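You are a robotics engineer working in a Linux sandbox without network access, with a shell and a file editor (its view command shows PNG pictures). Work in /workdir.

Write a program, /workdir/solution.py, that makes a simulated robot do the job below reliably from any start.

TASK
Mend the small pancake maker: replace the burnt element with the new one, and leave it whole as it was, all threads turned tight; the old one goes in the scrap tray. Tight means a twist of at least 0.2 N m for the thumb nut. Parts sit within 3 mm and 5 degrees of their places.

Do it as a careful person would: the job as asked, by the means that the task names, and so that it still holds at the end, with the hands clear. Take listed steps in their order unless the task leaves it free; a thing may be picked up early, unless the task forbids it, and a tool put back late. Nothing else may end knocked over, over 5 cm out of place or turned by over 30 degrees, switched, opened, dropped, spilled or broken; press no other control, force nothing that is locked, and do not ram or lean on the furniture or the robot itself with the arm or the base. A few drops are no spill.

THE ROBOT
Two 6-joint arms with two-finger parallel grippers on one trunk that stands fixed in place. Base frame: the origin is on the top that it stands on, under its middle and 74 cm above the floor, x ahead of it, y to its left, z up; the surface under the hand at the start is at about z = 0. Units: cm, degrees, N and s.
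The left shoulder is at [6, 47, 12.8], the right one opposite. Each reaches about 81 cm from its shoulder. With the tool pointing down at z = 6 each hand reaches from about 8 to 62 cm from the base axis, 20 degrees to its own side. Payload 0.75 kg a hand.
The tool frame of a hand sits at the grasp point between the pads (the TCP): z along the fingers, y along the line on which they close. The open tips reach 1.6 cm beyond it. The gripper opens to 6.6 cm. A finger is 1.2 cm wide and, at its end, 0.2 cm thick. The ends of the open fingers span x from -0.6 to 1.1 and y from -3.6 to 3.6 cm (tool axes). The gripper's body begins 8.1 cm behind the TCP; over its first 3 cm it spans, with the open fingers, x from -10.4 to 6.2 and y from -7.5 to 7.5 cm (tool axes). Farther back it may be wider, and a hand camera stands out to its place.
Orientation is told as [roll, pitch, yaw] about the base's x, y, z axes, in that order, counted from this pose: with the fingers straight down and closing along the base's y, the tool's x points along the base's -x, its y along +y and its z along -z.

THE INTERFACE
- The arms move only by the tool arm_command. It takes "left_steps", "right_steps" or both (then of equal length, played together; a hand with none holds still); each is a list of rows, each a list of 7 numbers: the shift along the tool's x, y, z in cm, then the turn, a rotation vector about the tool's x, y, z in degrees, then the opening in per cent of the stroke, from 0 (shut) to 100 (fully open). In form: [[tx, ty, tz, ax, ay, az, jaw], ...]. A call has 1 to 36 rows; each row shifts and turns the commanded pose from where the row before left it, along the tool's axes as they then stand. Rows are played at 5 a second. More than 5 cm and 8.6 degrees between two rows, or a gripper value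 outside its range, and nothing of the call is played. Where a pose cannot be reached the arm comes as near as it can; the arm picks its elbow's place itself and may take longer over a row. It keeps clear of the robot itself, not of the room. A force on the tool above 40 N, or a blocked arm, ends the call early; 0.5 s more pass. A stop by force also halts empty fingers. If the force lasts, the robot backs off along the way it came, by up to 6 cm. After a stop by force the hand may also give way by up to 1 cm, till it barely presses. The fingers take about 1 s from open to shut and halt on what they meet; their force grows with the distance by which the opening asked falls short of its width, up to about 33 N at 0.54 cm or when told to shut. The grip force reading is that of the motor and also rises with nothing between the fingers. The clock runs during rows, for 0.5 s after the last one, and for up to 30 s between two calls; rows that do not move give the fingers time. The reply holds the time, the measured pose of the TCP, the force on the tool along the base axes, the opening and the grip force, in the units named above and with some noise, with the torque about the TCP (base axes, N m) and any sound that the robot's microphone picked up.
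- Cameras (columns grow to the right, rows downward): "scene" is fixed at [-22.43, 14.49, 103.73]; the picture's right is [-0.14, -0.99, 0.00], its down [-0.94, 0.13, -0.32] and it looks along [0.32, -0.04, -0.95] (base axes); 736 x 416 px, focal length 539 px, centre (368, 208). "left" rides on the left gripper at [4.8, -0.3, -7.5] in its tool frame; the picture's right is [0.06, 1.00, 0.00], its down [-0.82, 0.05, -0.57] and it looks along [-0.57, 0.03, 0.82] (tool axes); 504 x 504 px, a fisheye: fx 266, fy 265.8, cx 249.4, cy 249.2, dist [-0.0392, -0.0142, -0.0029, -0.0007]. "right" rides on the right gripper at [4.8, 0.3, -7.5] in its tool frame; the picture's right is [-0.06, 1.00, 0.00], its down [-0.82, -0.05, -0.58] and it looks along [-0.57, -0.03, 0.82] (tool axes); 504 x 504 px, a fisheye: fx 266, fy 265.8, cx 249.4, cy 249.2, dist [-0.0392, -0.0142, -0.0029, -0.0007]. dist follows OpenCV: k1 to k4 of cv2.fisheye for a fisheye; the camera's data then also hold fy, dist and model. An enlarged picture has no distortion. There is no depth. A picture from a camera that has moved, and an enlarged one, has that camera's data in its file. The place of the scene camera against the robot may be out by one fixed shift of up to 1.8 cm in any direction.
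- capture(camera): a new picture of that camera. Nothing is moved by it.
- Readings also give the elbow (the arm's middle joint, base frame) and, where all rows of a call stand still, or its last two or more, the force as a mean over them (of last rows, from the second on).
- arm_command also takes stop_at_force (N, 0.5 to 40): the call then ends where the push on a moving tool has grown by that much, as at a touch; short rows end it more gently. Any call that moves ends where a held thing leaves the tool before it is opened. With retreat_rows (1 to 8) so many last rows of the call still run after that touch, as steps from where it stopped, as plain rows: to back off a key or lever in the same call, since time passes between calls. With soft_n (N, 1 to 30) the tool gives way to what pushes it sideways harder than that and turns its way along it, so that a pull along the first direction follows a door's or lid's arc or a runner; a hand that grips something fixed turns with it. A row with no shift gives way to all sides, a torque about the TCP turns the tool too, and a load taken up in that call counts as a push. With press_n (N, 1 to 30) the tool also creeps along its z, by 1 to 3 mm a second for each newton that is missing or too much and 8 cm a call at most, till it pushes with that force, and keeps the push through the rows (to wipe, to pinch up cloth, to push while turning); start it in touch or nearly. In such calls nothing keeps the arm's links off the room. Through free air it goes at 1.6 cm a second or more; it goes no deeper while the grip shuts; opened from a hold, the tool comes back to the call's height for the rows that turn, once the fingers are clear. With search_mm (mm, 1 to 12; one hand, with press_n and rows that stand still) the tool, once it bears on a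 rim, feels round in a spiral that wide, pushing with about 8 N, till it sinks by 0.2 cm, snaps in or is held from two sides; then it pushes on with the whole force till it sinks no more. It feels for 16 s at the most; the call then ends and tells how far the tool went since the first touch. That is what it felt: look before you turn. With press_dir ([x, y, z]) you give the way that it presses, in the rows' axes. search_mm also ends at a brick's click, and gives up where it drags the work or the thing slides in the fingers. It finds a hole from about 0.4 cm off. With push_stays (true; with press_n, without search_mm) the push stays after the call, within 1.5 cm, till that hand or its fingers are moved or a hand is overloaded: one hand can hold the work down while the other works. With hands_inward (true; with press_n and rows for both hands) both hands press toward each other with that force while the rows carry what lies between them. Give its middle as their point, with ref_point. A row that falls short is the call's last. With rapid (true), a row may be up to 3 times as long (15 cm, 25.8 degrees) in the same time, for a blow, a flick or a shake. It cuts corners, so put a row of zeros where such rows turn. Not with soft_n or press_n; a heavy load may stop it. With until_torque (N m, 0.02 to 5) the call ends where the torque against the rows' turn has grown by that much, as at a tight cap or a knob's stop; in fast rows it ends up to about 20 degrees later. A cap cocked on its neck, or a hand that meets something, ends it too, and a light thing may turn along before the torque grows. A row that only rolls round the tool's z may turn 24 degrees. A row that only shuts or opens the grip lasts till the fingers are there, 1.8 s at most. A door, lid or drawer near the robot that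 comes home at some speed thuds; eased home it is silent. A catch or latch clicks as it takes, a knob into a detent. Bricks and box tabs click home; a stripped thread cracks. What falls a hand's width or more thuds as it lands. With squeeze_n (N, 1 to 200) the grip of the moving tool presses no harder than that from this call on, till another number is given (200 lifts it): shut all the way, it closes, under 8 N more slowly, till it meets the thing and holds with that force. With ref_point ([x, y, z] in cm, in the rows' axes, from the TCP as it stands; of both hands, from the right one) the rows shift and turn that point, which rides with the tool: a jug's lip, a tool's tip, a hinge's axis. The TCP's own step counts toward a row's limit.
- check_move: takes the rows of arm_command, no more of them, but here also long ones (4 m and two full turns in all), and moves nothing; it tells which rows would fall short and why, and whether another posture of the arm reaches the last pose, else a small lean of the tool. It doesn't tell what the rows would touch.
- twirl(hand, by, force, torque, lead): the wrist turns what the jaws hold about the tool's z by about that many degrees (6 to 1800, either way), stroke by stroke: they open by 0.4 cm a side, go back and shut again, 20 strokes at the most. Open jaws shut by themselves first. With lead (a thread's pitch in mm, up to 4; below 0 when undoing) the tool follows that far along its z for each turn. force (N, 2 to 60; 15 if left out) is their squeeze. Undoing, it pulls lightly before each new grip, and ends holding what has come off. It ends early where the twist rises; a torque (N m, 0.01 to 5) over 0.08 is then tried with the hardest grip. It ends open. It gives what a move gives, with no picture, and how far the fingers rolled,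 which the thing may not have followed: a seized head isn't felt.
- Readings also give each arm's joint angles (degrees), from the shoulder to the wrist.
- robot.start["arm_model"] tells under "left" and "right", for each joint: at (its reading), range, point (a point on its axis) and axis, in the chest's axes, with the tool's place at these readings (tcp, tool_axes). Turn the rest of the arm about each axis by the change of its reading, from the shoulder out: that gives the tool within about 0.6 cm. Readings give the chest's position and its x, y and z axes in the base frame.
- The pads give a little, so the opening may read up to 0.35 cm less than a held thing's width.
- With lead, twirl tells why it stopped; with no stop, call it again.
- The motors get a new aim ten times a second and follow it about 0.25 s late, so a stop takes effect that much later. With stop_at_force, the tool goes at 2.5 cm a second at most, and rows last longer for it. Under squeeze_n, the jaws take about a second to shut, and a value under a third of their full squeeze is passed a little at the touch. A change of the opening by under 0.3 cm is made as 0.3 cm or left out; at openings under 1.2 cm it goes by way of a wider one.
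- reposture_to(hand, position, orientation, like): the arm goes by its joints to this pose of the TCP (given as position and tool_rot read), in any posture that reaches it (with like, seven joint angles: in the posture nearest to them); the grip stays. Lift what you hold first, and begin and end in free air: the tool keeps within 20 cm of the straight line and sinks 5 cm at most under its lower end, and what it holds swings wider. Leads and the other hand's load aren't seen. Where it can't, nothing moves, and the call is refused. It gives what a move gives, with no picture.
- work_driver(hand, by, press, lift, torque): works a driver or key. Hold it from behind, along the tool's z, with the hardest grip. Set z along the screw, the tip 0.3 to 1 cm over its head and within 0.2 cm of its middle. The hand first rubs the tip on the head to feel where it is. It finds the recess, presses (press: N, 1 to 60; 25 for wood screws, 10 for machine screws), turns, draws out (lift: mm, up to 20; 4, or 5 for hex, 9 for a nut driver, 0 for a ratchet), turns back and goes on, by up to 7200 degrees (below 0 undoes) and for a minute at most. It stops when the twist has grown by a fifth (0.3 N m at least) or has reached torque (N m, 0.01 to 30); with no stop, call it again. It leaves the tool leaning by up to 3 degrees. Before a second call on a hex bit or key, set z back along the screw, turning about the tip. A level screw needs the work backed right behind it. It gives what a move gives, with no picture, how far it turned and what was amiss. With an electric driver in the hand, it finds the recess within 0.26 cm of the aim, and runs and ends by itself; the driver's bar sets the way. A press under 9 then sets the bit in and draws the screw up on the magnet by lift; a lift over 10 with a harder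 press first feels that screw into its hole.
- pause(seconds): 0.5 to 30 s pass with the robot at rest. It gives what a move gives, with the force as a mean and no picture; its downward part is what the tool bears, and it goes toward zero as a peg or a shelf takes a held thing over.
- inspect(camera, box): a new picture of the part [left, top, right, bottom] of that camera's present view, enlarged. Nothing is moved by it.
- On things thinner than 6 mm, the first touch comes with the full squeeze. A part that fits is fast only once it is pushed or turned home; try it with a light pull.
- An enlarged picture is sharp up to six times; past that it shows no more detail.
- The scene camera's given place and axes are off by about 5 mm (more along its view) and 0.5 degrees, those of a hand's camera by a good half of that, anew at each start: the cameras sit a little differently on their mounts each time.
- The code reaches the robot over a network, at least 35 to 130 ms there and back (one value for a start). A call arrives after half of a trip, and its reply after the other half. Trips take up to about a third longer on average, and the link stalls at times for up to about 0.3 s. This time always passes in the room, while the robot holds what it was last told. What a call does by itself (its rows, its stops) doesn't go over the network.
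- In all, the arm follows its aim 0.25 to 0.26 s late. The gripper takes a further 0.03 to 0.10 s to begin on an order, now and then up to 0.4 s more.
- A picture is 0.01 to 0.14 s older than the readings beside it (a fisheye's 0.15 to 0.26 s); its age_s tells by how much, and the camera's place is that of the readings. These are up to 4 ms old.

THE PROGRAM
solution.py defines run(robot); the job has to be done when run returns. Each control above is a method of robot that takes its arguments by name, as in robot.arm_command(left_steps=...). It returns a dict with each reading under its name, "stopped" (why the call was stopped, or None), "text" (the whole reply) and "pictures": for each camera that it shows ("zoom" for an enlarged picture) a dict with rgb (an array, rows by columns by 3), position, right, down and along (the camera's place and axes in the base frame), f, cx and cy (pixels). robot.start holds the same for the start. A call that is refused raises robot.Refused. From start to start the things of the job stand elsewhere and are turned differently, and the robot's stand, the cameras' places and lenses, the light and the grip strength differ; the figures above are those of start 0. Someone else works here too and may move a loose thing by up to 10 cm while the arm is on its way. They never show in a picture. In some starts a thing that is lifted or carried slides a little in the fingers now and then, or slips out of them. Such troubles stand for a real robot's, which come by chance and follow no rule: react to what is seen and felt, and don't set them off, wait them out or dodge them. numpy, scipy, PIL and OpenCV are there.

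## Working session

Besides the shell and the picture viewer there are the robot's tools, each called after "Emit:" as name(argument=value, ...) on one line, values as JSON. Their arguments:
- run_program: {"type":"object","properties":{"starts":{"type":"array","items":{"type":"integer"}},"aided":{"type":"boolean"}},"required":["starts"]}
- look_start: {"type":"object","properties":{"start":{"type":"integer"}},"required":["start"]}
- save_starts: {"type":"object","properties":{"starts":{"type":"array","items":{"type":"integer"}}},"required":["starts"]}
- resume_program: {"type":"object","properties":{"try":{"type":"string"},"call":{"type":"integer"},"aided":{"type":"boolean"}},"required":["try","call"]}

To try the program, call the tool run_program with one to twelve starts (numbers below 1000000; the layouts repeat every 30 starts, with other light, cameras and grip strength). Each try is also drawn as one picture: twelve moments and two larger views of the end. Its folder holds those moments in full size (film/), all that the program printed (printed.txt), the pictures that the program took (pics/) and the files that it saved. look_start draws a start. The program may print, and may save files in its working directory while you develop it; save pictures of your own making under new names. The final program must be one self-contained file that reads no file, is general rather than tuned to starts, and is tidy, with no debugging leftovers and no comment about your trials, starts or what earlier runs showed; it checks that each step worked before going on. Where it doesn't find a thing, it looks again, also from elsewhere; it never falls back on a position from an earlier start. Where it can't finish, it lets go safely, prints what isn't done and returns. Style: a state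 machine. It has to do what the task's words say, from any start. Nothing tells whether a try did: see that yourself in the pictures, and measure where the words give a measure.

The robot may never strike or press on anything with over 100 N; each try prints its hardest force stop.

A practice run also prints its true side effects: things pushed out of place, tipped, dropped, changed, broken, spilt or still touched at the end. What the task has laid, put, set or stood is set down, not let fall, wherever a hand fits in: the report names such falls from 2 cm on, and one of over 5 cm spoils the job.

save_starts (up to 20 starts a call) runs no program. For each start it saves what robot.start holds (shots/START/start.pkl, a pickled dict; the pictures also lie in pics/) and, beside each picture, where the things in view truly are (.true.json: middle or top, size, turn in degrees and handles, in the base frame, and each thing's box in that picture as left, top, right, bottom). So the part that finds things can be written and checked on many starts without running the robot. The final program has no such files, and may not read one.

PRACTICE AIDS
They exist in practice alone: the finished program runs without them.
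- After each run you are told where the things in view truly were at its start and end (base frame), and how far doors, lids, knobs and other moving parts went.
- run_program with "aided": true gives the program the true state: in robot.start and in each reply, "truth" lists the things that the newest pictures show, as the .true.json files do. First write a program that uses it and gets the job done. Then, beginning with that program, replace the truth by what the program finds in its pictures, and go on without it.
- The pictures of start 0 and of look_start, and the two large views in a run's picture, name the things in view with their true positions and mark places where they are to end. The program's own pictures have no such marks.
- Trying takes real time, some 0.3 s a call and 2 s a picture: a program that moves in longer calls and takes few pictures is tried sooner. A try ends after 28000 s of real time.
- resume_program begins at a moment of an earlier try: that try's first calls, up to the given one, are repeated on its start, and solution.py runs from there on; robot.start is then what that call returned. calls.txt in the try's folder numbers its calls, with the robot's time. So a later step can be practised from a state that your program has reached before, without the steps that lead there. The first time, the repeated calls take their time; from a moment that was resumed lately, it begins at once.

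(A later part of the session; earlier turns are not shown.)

View /workdir/runs/058_start307/film.png

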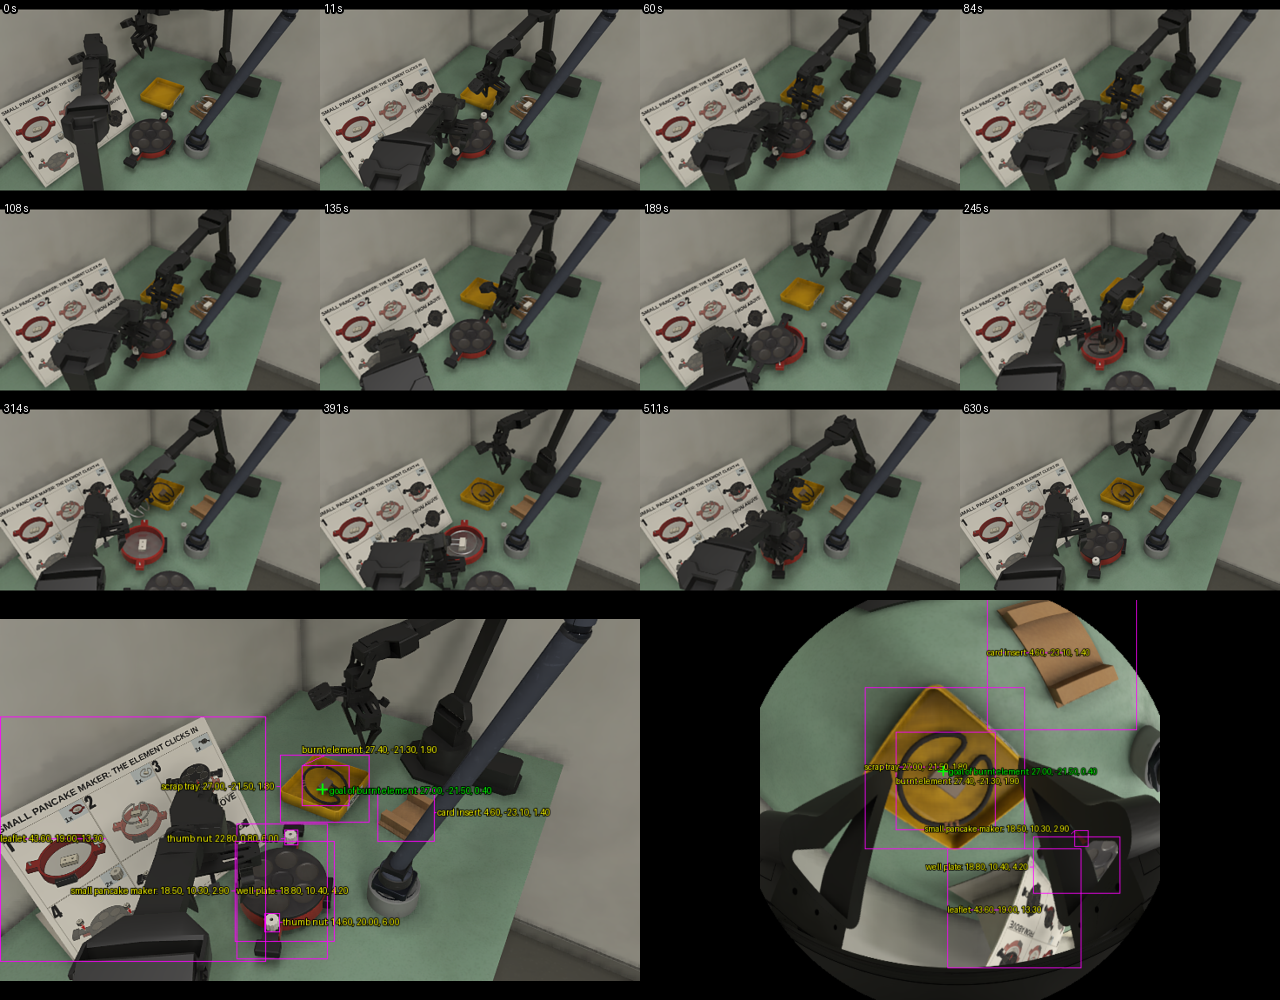

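```bash
cd /workdir; ls runs/058_start307 runs/058_start307/film; ls runs/058_start307/pics | grep png | tr '\n' ' '; echo; for s in 1 11; do echo "# 052_$s"; grep -E "TRUE small|== (plug_in|recover|fit_new)|fit BASE|search BASE" runs/052_start$s/log.txt | cut -c1-120 | tail -22; done
```

```text
runs/058_start307:
calls.txt
film
film.png
pics
printed.txt
solution.py

runs/058_start307/film:
00_0s.png
01_11s.png
02_60s.png
03_84s.png
04_108s.png
05_135s.png
06_189s.png
07_245s.png
08_314s.png
09_391s.png
10_511s.png
11_630s.png
000_left.png 000_right.png 000_scene.png 002_scene.png 003_left.png 004_right.png 007_scene.png 008_left.png 009_right.png 011_scene.png 012_left.png 013_right.png 015_scene.png 016_left.png 017_right.png 020_left.png 021_right.png 068_left.png 069_right.png 076_left.png 077_right.png 087_left.png 094_left.png 096_left.png 104_left.png 107_left.png 118_left.png 121_left.png 123_left.png 128_left.png 135_right.png 139_right.png 143_right.png 150_right.png 153_right.png 155_right.png 159_right.png 162_right.png 165_right.png 172_right.png 175_right.png 179_right.png 182_right.png 185_right.png 188_right.png 194_left.png 200_left.png 207_left.png 211_left.png 213_left.png 215_left.png 223_left.png 231_left.png 234_left.png 245_left.png 248_left.png 250_left.png 258_left.png 260_left.png 263_right.png 267_left.png 269_left.png 279_left.png 282_left.png 285_left.png 287_left.png 290_left.png 291_right.png 293_left.png 294_right.png 296_left.png 297_right.png 301_left.png 302_right.png 308_left.png 309_right.png 315_left.png 316_right.png 328_left.png 329_right.png 379_left.png 380_right.png 
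# 052_1
== recover at call 142 t 289 real 470
      TRUE small pancake maker [32.3, 3.7, 2.9] yaw -102.0 tilt 0 
== fit_new at call 170 t 330 real 539
== plug_in at call 180 t 347 real 566
   (182) fit BASE: [30.48  4.3  -0.11  0.34 -0.27 -1.31] mid [30.45  4.27  4.37] share 0.20 n 45 BAD
   (182) fit BASE: [ 32.23   4.06  -0.24   0.18   0.18 -10.9 ] mid [32.24  4.04  4.24] share 0.79 n 136
   (182) search BASE: none
== recover at call 182 t 351 real 573
      TRUE small pancake maker [32.3, 3.7, 2.9] yaw -102.0 tilt 0 
== fit_new at call 185 t 354 real 578
== plug_in at call 186 t 354 real 581
   (188) fit BASE: [ 32.23   4.02  -0.1    0.18   0.29 -11.01] mid [32.26  4.    4.38] share 0.82 n 181
   (190) fit BASE: [ 32.27   4.03  -0.09   0.14   0.37 -11.03] mid [32.3   4.01  4.39] share 0.75 n 134
   (192) fit BASE: [ 32.28   4.02  -0.1    0.1    0.47 -11.05] mid [32.31  4.01  4.38] share 0.72 n 111
   (200) fit BASE: [ 32.18   3.99  -0.1   -0.1    0.2  -11.08] mid [32.19  3.99  4.38] share 0.85 n 209
   (210) fit BASE: [ 32.2    4.01  -0.11  -0.09   0.37 -11.03] mid [32.23  4.01  4.37] share 0.81 n 154
      TRUE small pancake maker [32.3, 3.7, 2.9] yaw -102.0 tilt 0 
== recover at call 229 t 414 real 649
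      TRUE small pancake maker [32.3, 3.7, 2.9] yaw -102.0 tilt 0 
      TRUE small pancake maker [32.3, 3.7, 2.9] yaw -102.0 tilt 0 
   (256) fit BASE: [ 32.1    3.99  -0.06   0.41  -0.22 -11.34] mid [32.08  3.96  4.42] share 0.93 n 138
   (256) fit BASE: [ 32.2    3.87  -0.07  -0.28  -0.24 -11.19] mid [32.18  3.89  4.41] share 0.96 n 70
# 052_11
== recover at call 188 t 409 real 618
      TRUE small pancake maker [17.0, 14.8, 2.9] yaw -80.0 tilt 0 
== recover at call 206 t 442 real 652
      TRUE small pancake maker [17.0, 14.8, 2.9] yaw -80.0 tilt 0 
== fit_new at call 211 t 447 real 660
== fit_new at call 232 t 491 real 738
== plug_in at call 243 t 512 real 775
   (245) fit BASE: [17.21 10.6   0.25  0.19 -0.14 -0.86] mid [17.2  10.59  4.73] share 0.06 n 14 BAD
   (245) fit BASE: [17.04 11.48 -0.25 -0.04  0.01 -1.29] mid [17.04 11.49  4.23] share 0.05 n 12 BAD
   (245) search BASE: [17.51 14.64 -0.06 -0.05  0.15  9.97] mid [17.52 14.64  4.42] share 0.74 n 192
== recover at call 245 t 519 real 792
      TRUE small pancake maker [17.0, 14.8, 2.9] yaw -80.0 tilt 0 
== fit_new at call 248 t 522 real 801
== plug_in at call 249 t 522 real 805
   (251) fit BASE: [17.52 14.66 -0.07 -0.09  0.27  9.82] mid [17.54 14.67  4.41] share 0.82 n 193
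   (253) fit BASE: [17.54 14.67 -0.06 -0.14  0.23  9.88] mid [17.56 14.68  4.42] share 0.82 n 171
   (255) fit BASE: [17.56 14.67 -0.07 -0.22  0.28  9.85] mid [17.58 14.69  4.41] share 0.78 n 150
   (263) fit BASE: [17.49 14.65 -0.11 -0.2   0.35  9.77] mid [17.52 14.67  4.37] share 0.87 n 214
   (270) fit BASE: [17.47 14.66 -0.11 -0.17  0.41  9.75] mid [17.5  14.67  4.37] share 0.86 n 187
      TRUE small pancake maker [17.0, 14.8, 2.9] yaw -80.0 tilt 0 
   (292) fit BASE: [17.33 14.63 -0.01  0.46 -0.19 10.02] mid [17.32 14.59  4.47] share 0.89 n 111
   (292) fit BASE: [17.49 14.55 -0.15 -0.24 -0.25  9.58] mid [17.46 14.57  4.33] share 0.95 n 72
```

```bash
cd /workdir/runs/058_start307; python3 - <<'E'
import cv2,numpy as np
fs=['087_left','094_left','096_left','104_left','107_left','118_left','121_left','123_left','128_left','135_right','139_right','143_right']
ims=[]
for f in fs:
    im=cv2.resize(cv2.imread(f'pics/{f}.png'),(400,400)); cv2.putText(im,f,(5,20),0,.6,(0,255,255),2); ims.append(im)
cv2.imwrite('/tmp/m.png',np.vstack([np.hstack(ims[i:i+4]) for i in (0,4,8)]))
E
cd /workdir; for s in 1 11; do echo "# 052_$s"; grep -E "TRUE (small|well)|^== |INJECT|^[a-z_]+: " runs/052_start$s/log.txt | cut -c1-100 | sed -n '6,42p' | awk '/scrap_old at/{c++} c<3'; done
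```

```text
# 052_1
INJECTED ('park_nuts', 'left') 6 11 [35.98 29.11  7.92 -0.26 -0.43 -0.11]
park_nuts: a move was stopped: injected slip
== recover at call 54 t 120 real 228
      TRUE well plate [31.7, 6.0, 4.2] yaw -90.0 tilt 0 
      TRUE small pancake maker [31.6, 6.0, 2.9] yaw -90.0 tilt 0 
== park_nuts at call 57 t 122 real 232
== undo_nuts at call 62 t 130 real 240
== gather_nuts at call 62 t 130 real 240
== gather_nuts at call 78 t 167 real 288
== gather_nuts at call 91 t 197 real 329
== gather_nuts at call 93 t 204 real 338
== plan_places at call 93 t 204 real 338
== undo_nuts at call 93 t 204 real 345
== take_plate_off at call 93 t 204 real 345
take_plate_off: the plate is not where it was
== recover at call 95 t 212 real 354
      TRUE well plate [30.4, 3.8, 4.2] yaw -91.0 tilt 0 
      TRUE small pancake maker [32.3, 3.6, 2.9] yaw -102.0 tilt 0 
== plan_places at call 98 t 215 real 358
== undo_nuts at call 98 t 215 real 363
== take_plate_off at call 98 t 215 real 363
      TRUE well plate [30.3, 4.1, 7.2] yaw -91.0 tilt 6 
      TRUE small pancake maker [32.3, 3.6, 2.9] yaw -102.0 tilt 0 
== scrap_old at call 126 t 260 real 425
INJECTED ('scrap_old', 'right') 9 15 [ 41.66 -18.31  11.98  -0.38   9.74  -0.06]
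scrap_old: a move was stopped: injected slip
== recover at call 142 t 289 real 470
      TRUE well plate [17.7, 17.6, 0.9] yaw -105.0 tilt 0 
      TRUE small pancake maker [32.3, 3.7, 2.9] yaw -102.0 tilt 0 
== scrap_old at call 149 t 298 real 487
# 052_11
INJECTED ('park_nuts', 'right') 6 10 [26.14 -1.02  5.8   0.62  0.32 -0.68]
park_nuts: a move was stopped: injected slip
== recover at call 54 t 125 real 232
      TRUE well plate [16.7, 11.0, 4.2] yaw -90.0 tilt 0 
      TRUE small pancake maker [16.5, 11.0, 2.9] yaw -90.0 tilt 0 
== park_nuts at call 57 t 128 real 236
== undo_nuts at call 62 t 136 real 245
== gather_nuts at call 62 t 136 real 245
== gather_nuts at call 78 t 173 real 290
== gather_nuts at call 97 t 219 real 345
== gather_nuts at call 113 t 253 real 381
== gather_nuts at call 115 t 260 real 391
== plan_places at call 115 t 260 real 391
== undo_nuts at call 115 t 260 real 403
== take_plate_off at call 115 t 260 real 403
      TRUE well plate [16.4, 11.1, 9.8] yaw -91.0 tilt 12 
      TRUE small pancake maker [16.5, 11.0, 2.9] yaw -90.0 tilt 0 
INJECTED ('take_plate_off', 'left') 32 39 [ 20.04  30.42  10.12  -5.29   8.22 -34.22]
take_plate_off: a move was stopped: injected slip
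== recover at call 138 t 313 real 479
      TRUE well plate [17.5, 17.1, 5.6] yaw -83.0 tilt 10 
      TRUE small pancake maker [17.0, 14.6, 2.9] yaw -80.0 tilt 0 
== plan_places at call 145 t 323 real 498
== undo_nuts at call 145 t 323 real 509
== take_plate_off at call 145 t 323 real 509
      TRUE well plate [17.7, 17.1, 7.0] yaw -81.0 tilt 8 
      TRUE small pancake maker [17.0, 14.6, 2.9] yaw -80.0 tilt 0 
== scrap_old at call 170 t 376 real 581
scrap_old: the burnt element is not where it was
== recover at call 172 t 384 real 591
      TRUE well plate [-2.4, 17.9, 0.9] yaw -135.0 tilt 0 
      TRUE small pancake maker [17.0, 14.7, 2.9] yaw -80.0 tilt 0 
== scrap_old at call 175 t 388 real 595
INJECTED ('scrap_old', 'left') 11 20 [ 24.45  -8.13  11.39  -7.93 -23.77 -88.33]
scrap_old: a move was stopped: injected slip
== recover at call 188 t 409 real 618
      TRUE well plate [-2.4, 17.9, 0.9] yaw -135.0 tilt 0 
```

View /tmp/m.png

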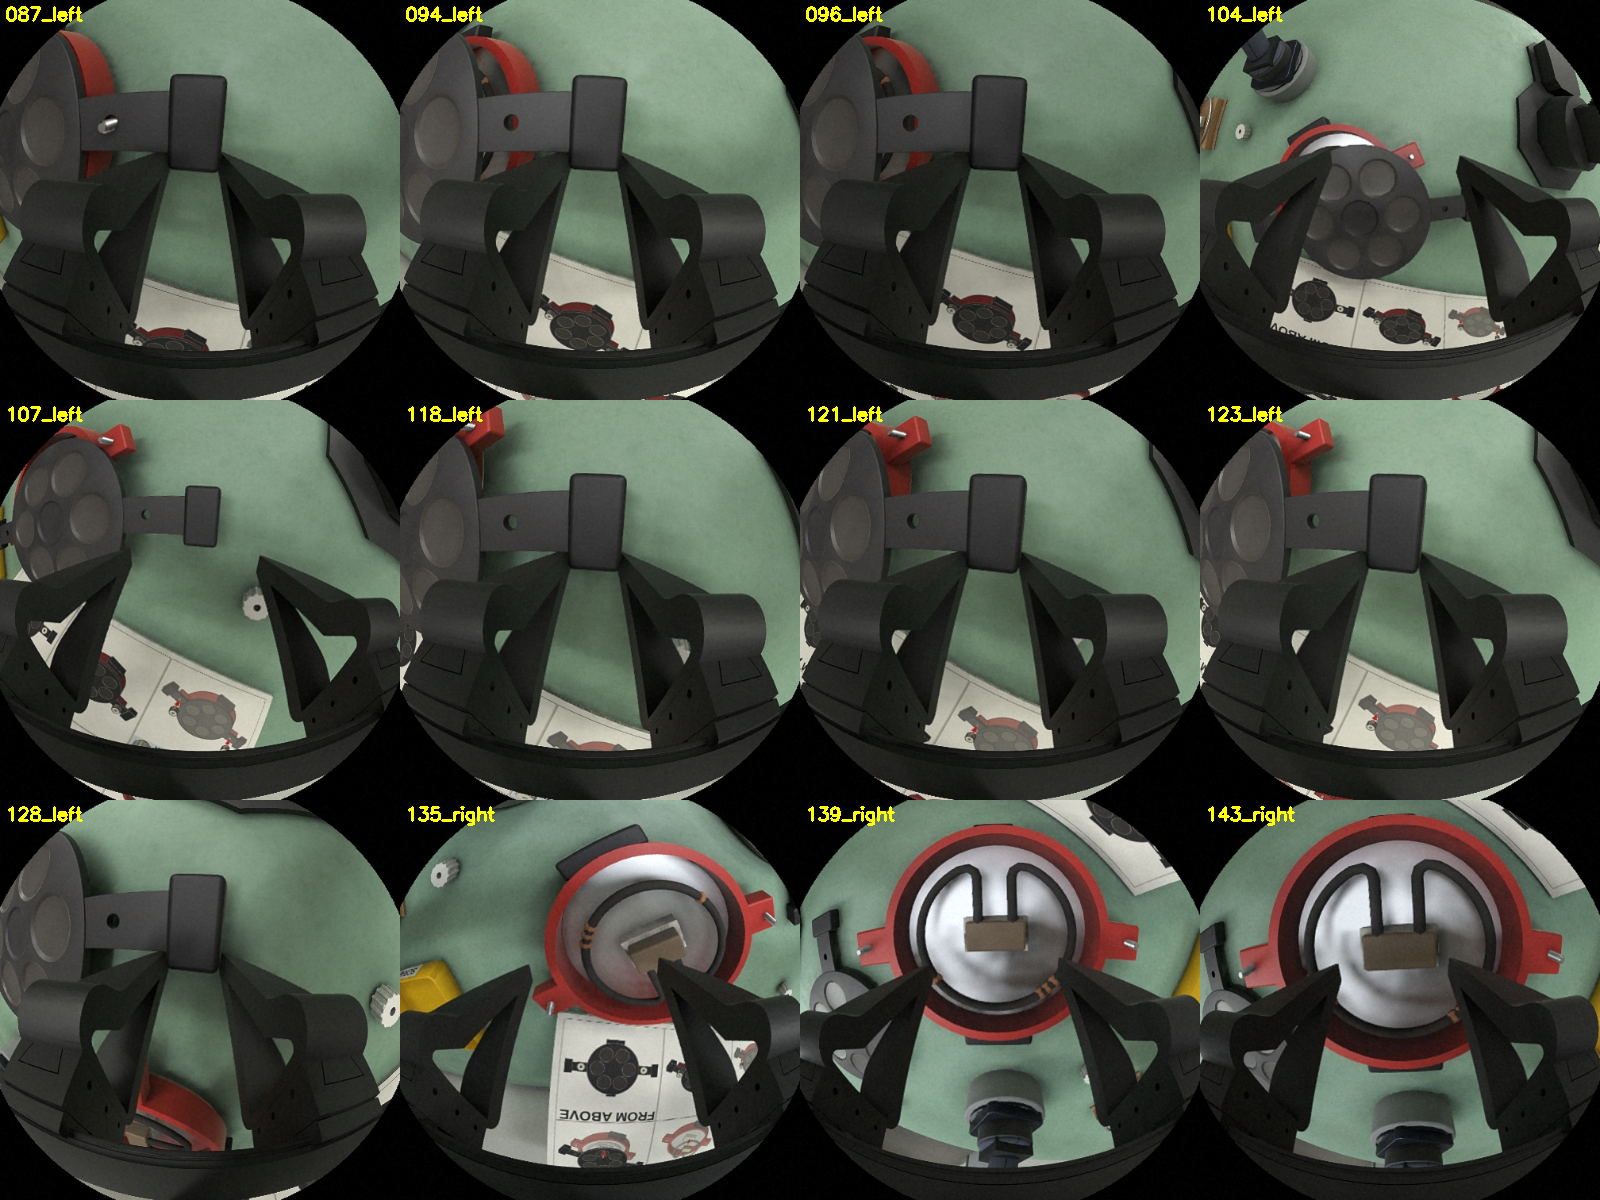

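```bash
cd /workdir/runs; python3 - <<'E'
import cv2,numpy as np,glob
fs=[f for f in sorted(glob.glob('058_start302/pics/*.png')) if 100<=int(f.split('/')[-1][:3])<=185 and 'scene' not in f][:15]
ims=[]
for f in fs:
    im=cv2.resize(cv2.imread(f),(330,330)); cv2.putText(im,f.split('/')[-1],(5,20),0,.6,(0,255,255),2); ims.append(im)
while len(ims)<15: ims.append(ims[0]*0)
cv2.imwrite('/tmp/m.png',np.vstack([np.hstack(ims[i:i+5]) for i in (0,5,10)]))
ims=[]
for d in sorted(glob.glob('058_*')):
    im=cv2.imread(sorted(glob.glob(d+'/film/*.png'))[-1]); im=cv2.resize(im,(480,round(480*im.shape[0]/im.shape[1]))); cv2.putText(im,d[-3:],(5,20),0,.7,(0,255,255),2); ims.append(im)
cv2.imwrite('/tmp/n.png',np.vstack([np.hstack(ims[i:i+4]) for i in (0,4,8)]))
E
cmp /workdir/solution.py 058_start300/solution.py && echo same
```

```text
same
```

View /tmp/m.png

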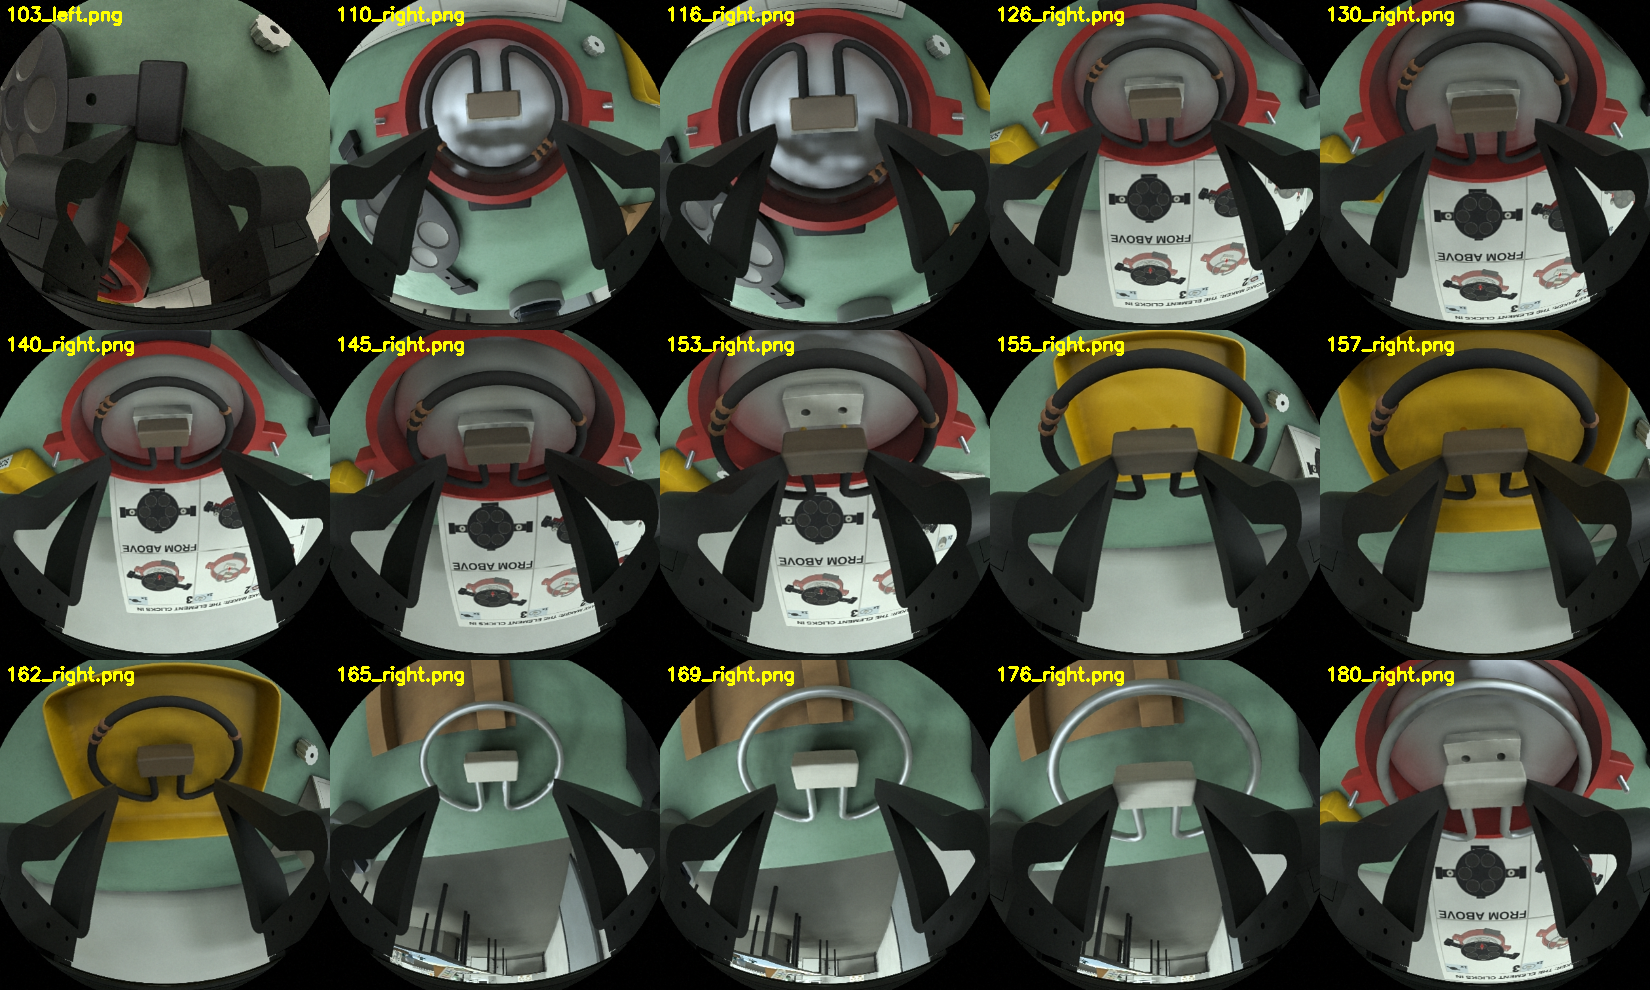

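View /tmp/n.png

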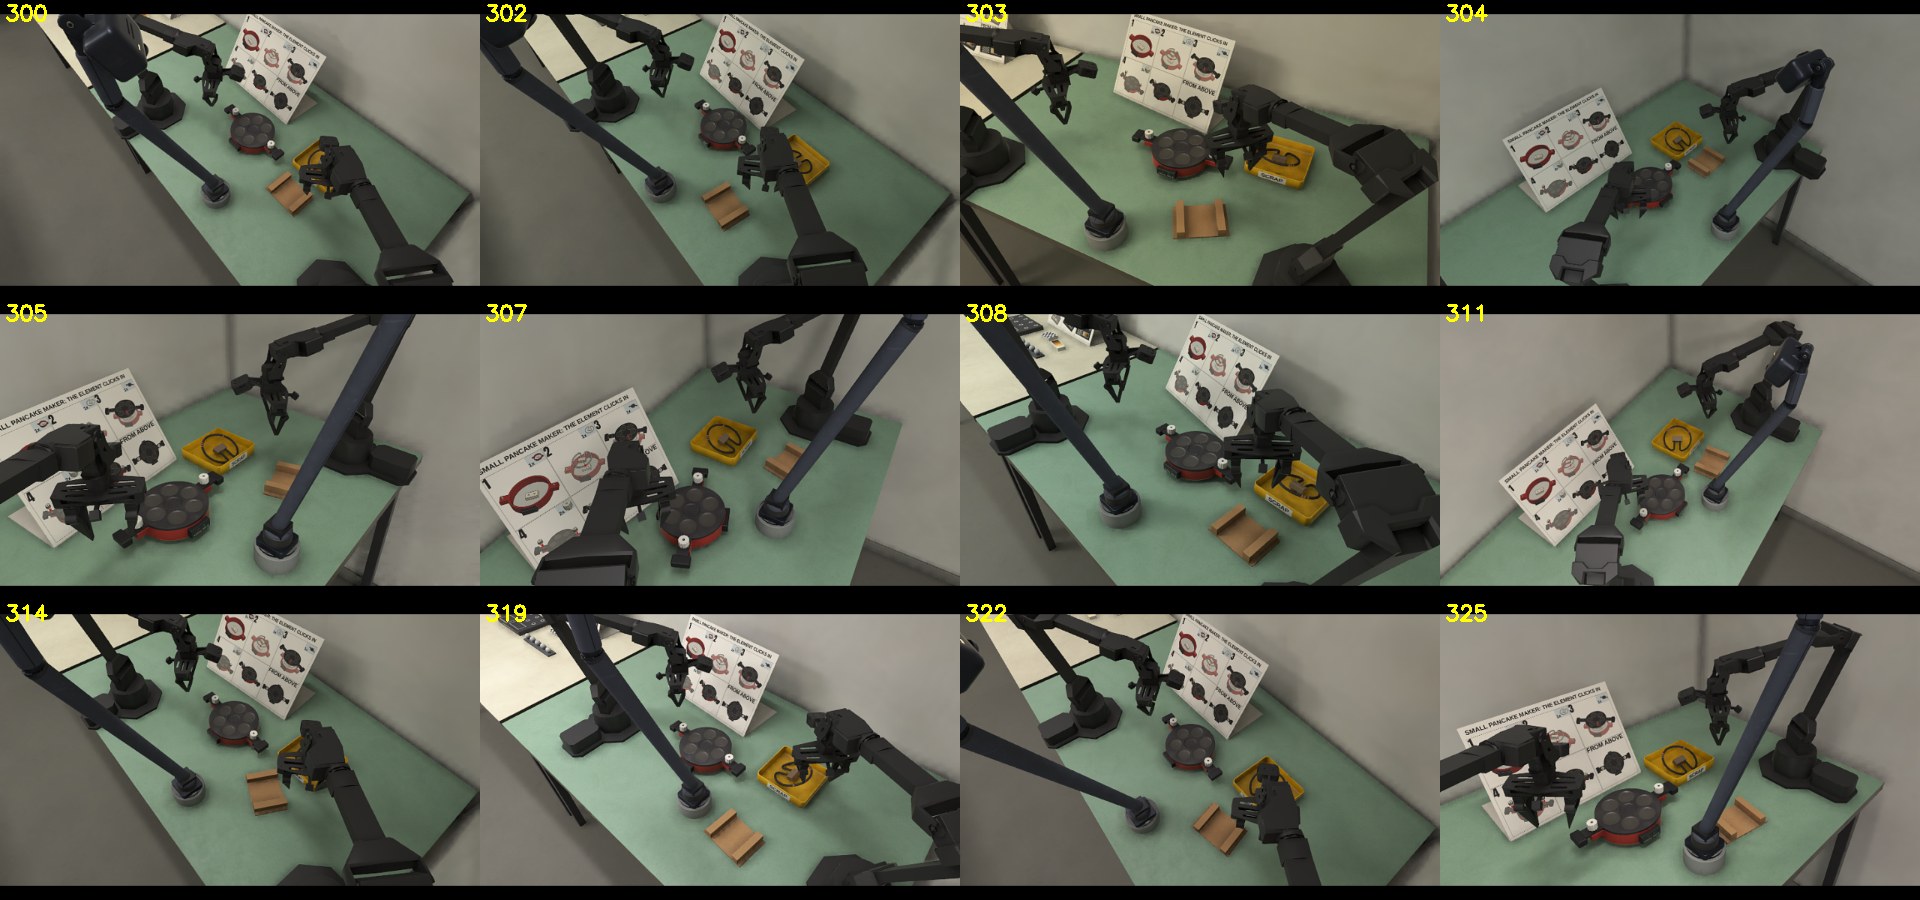

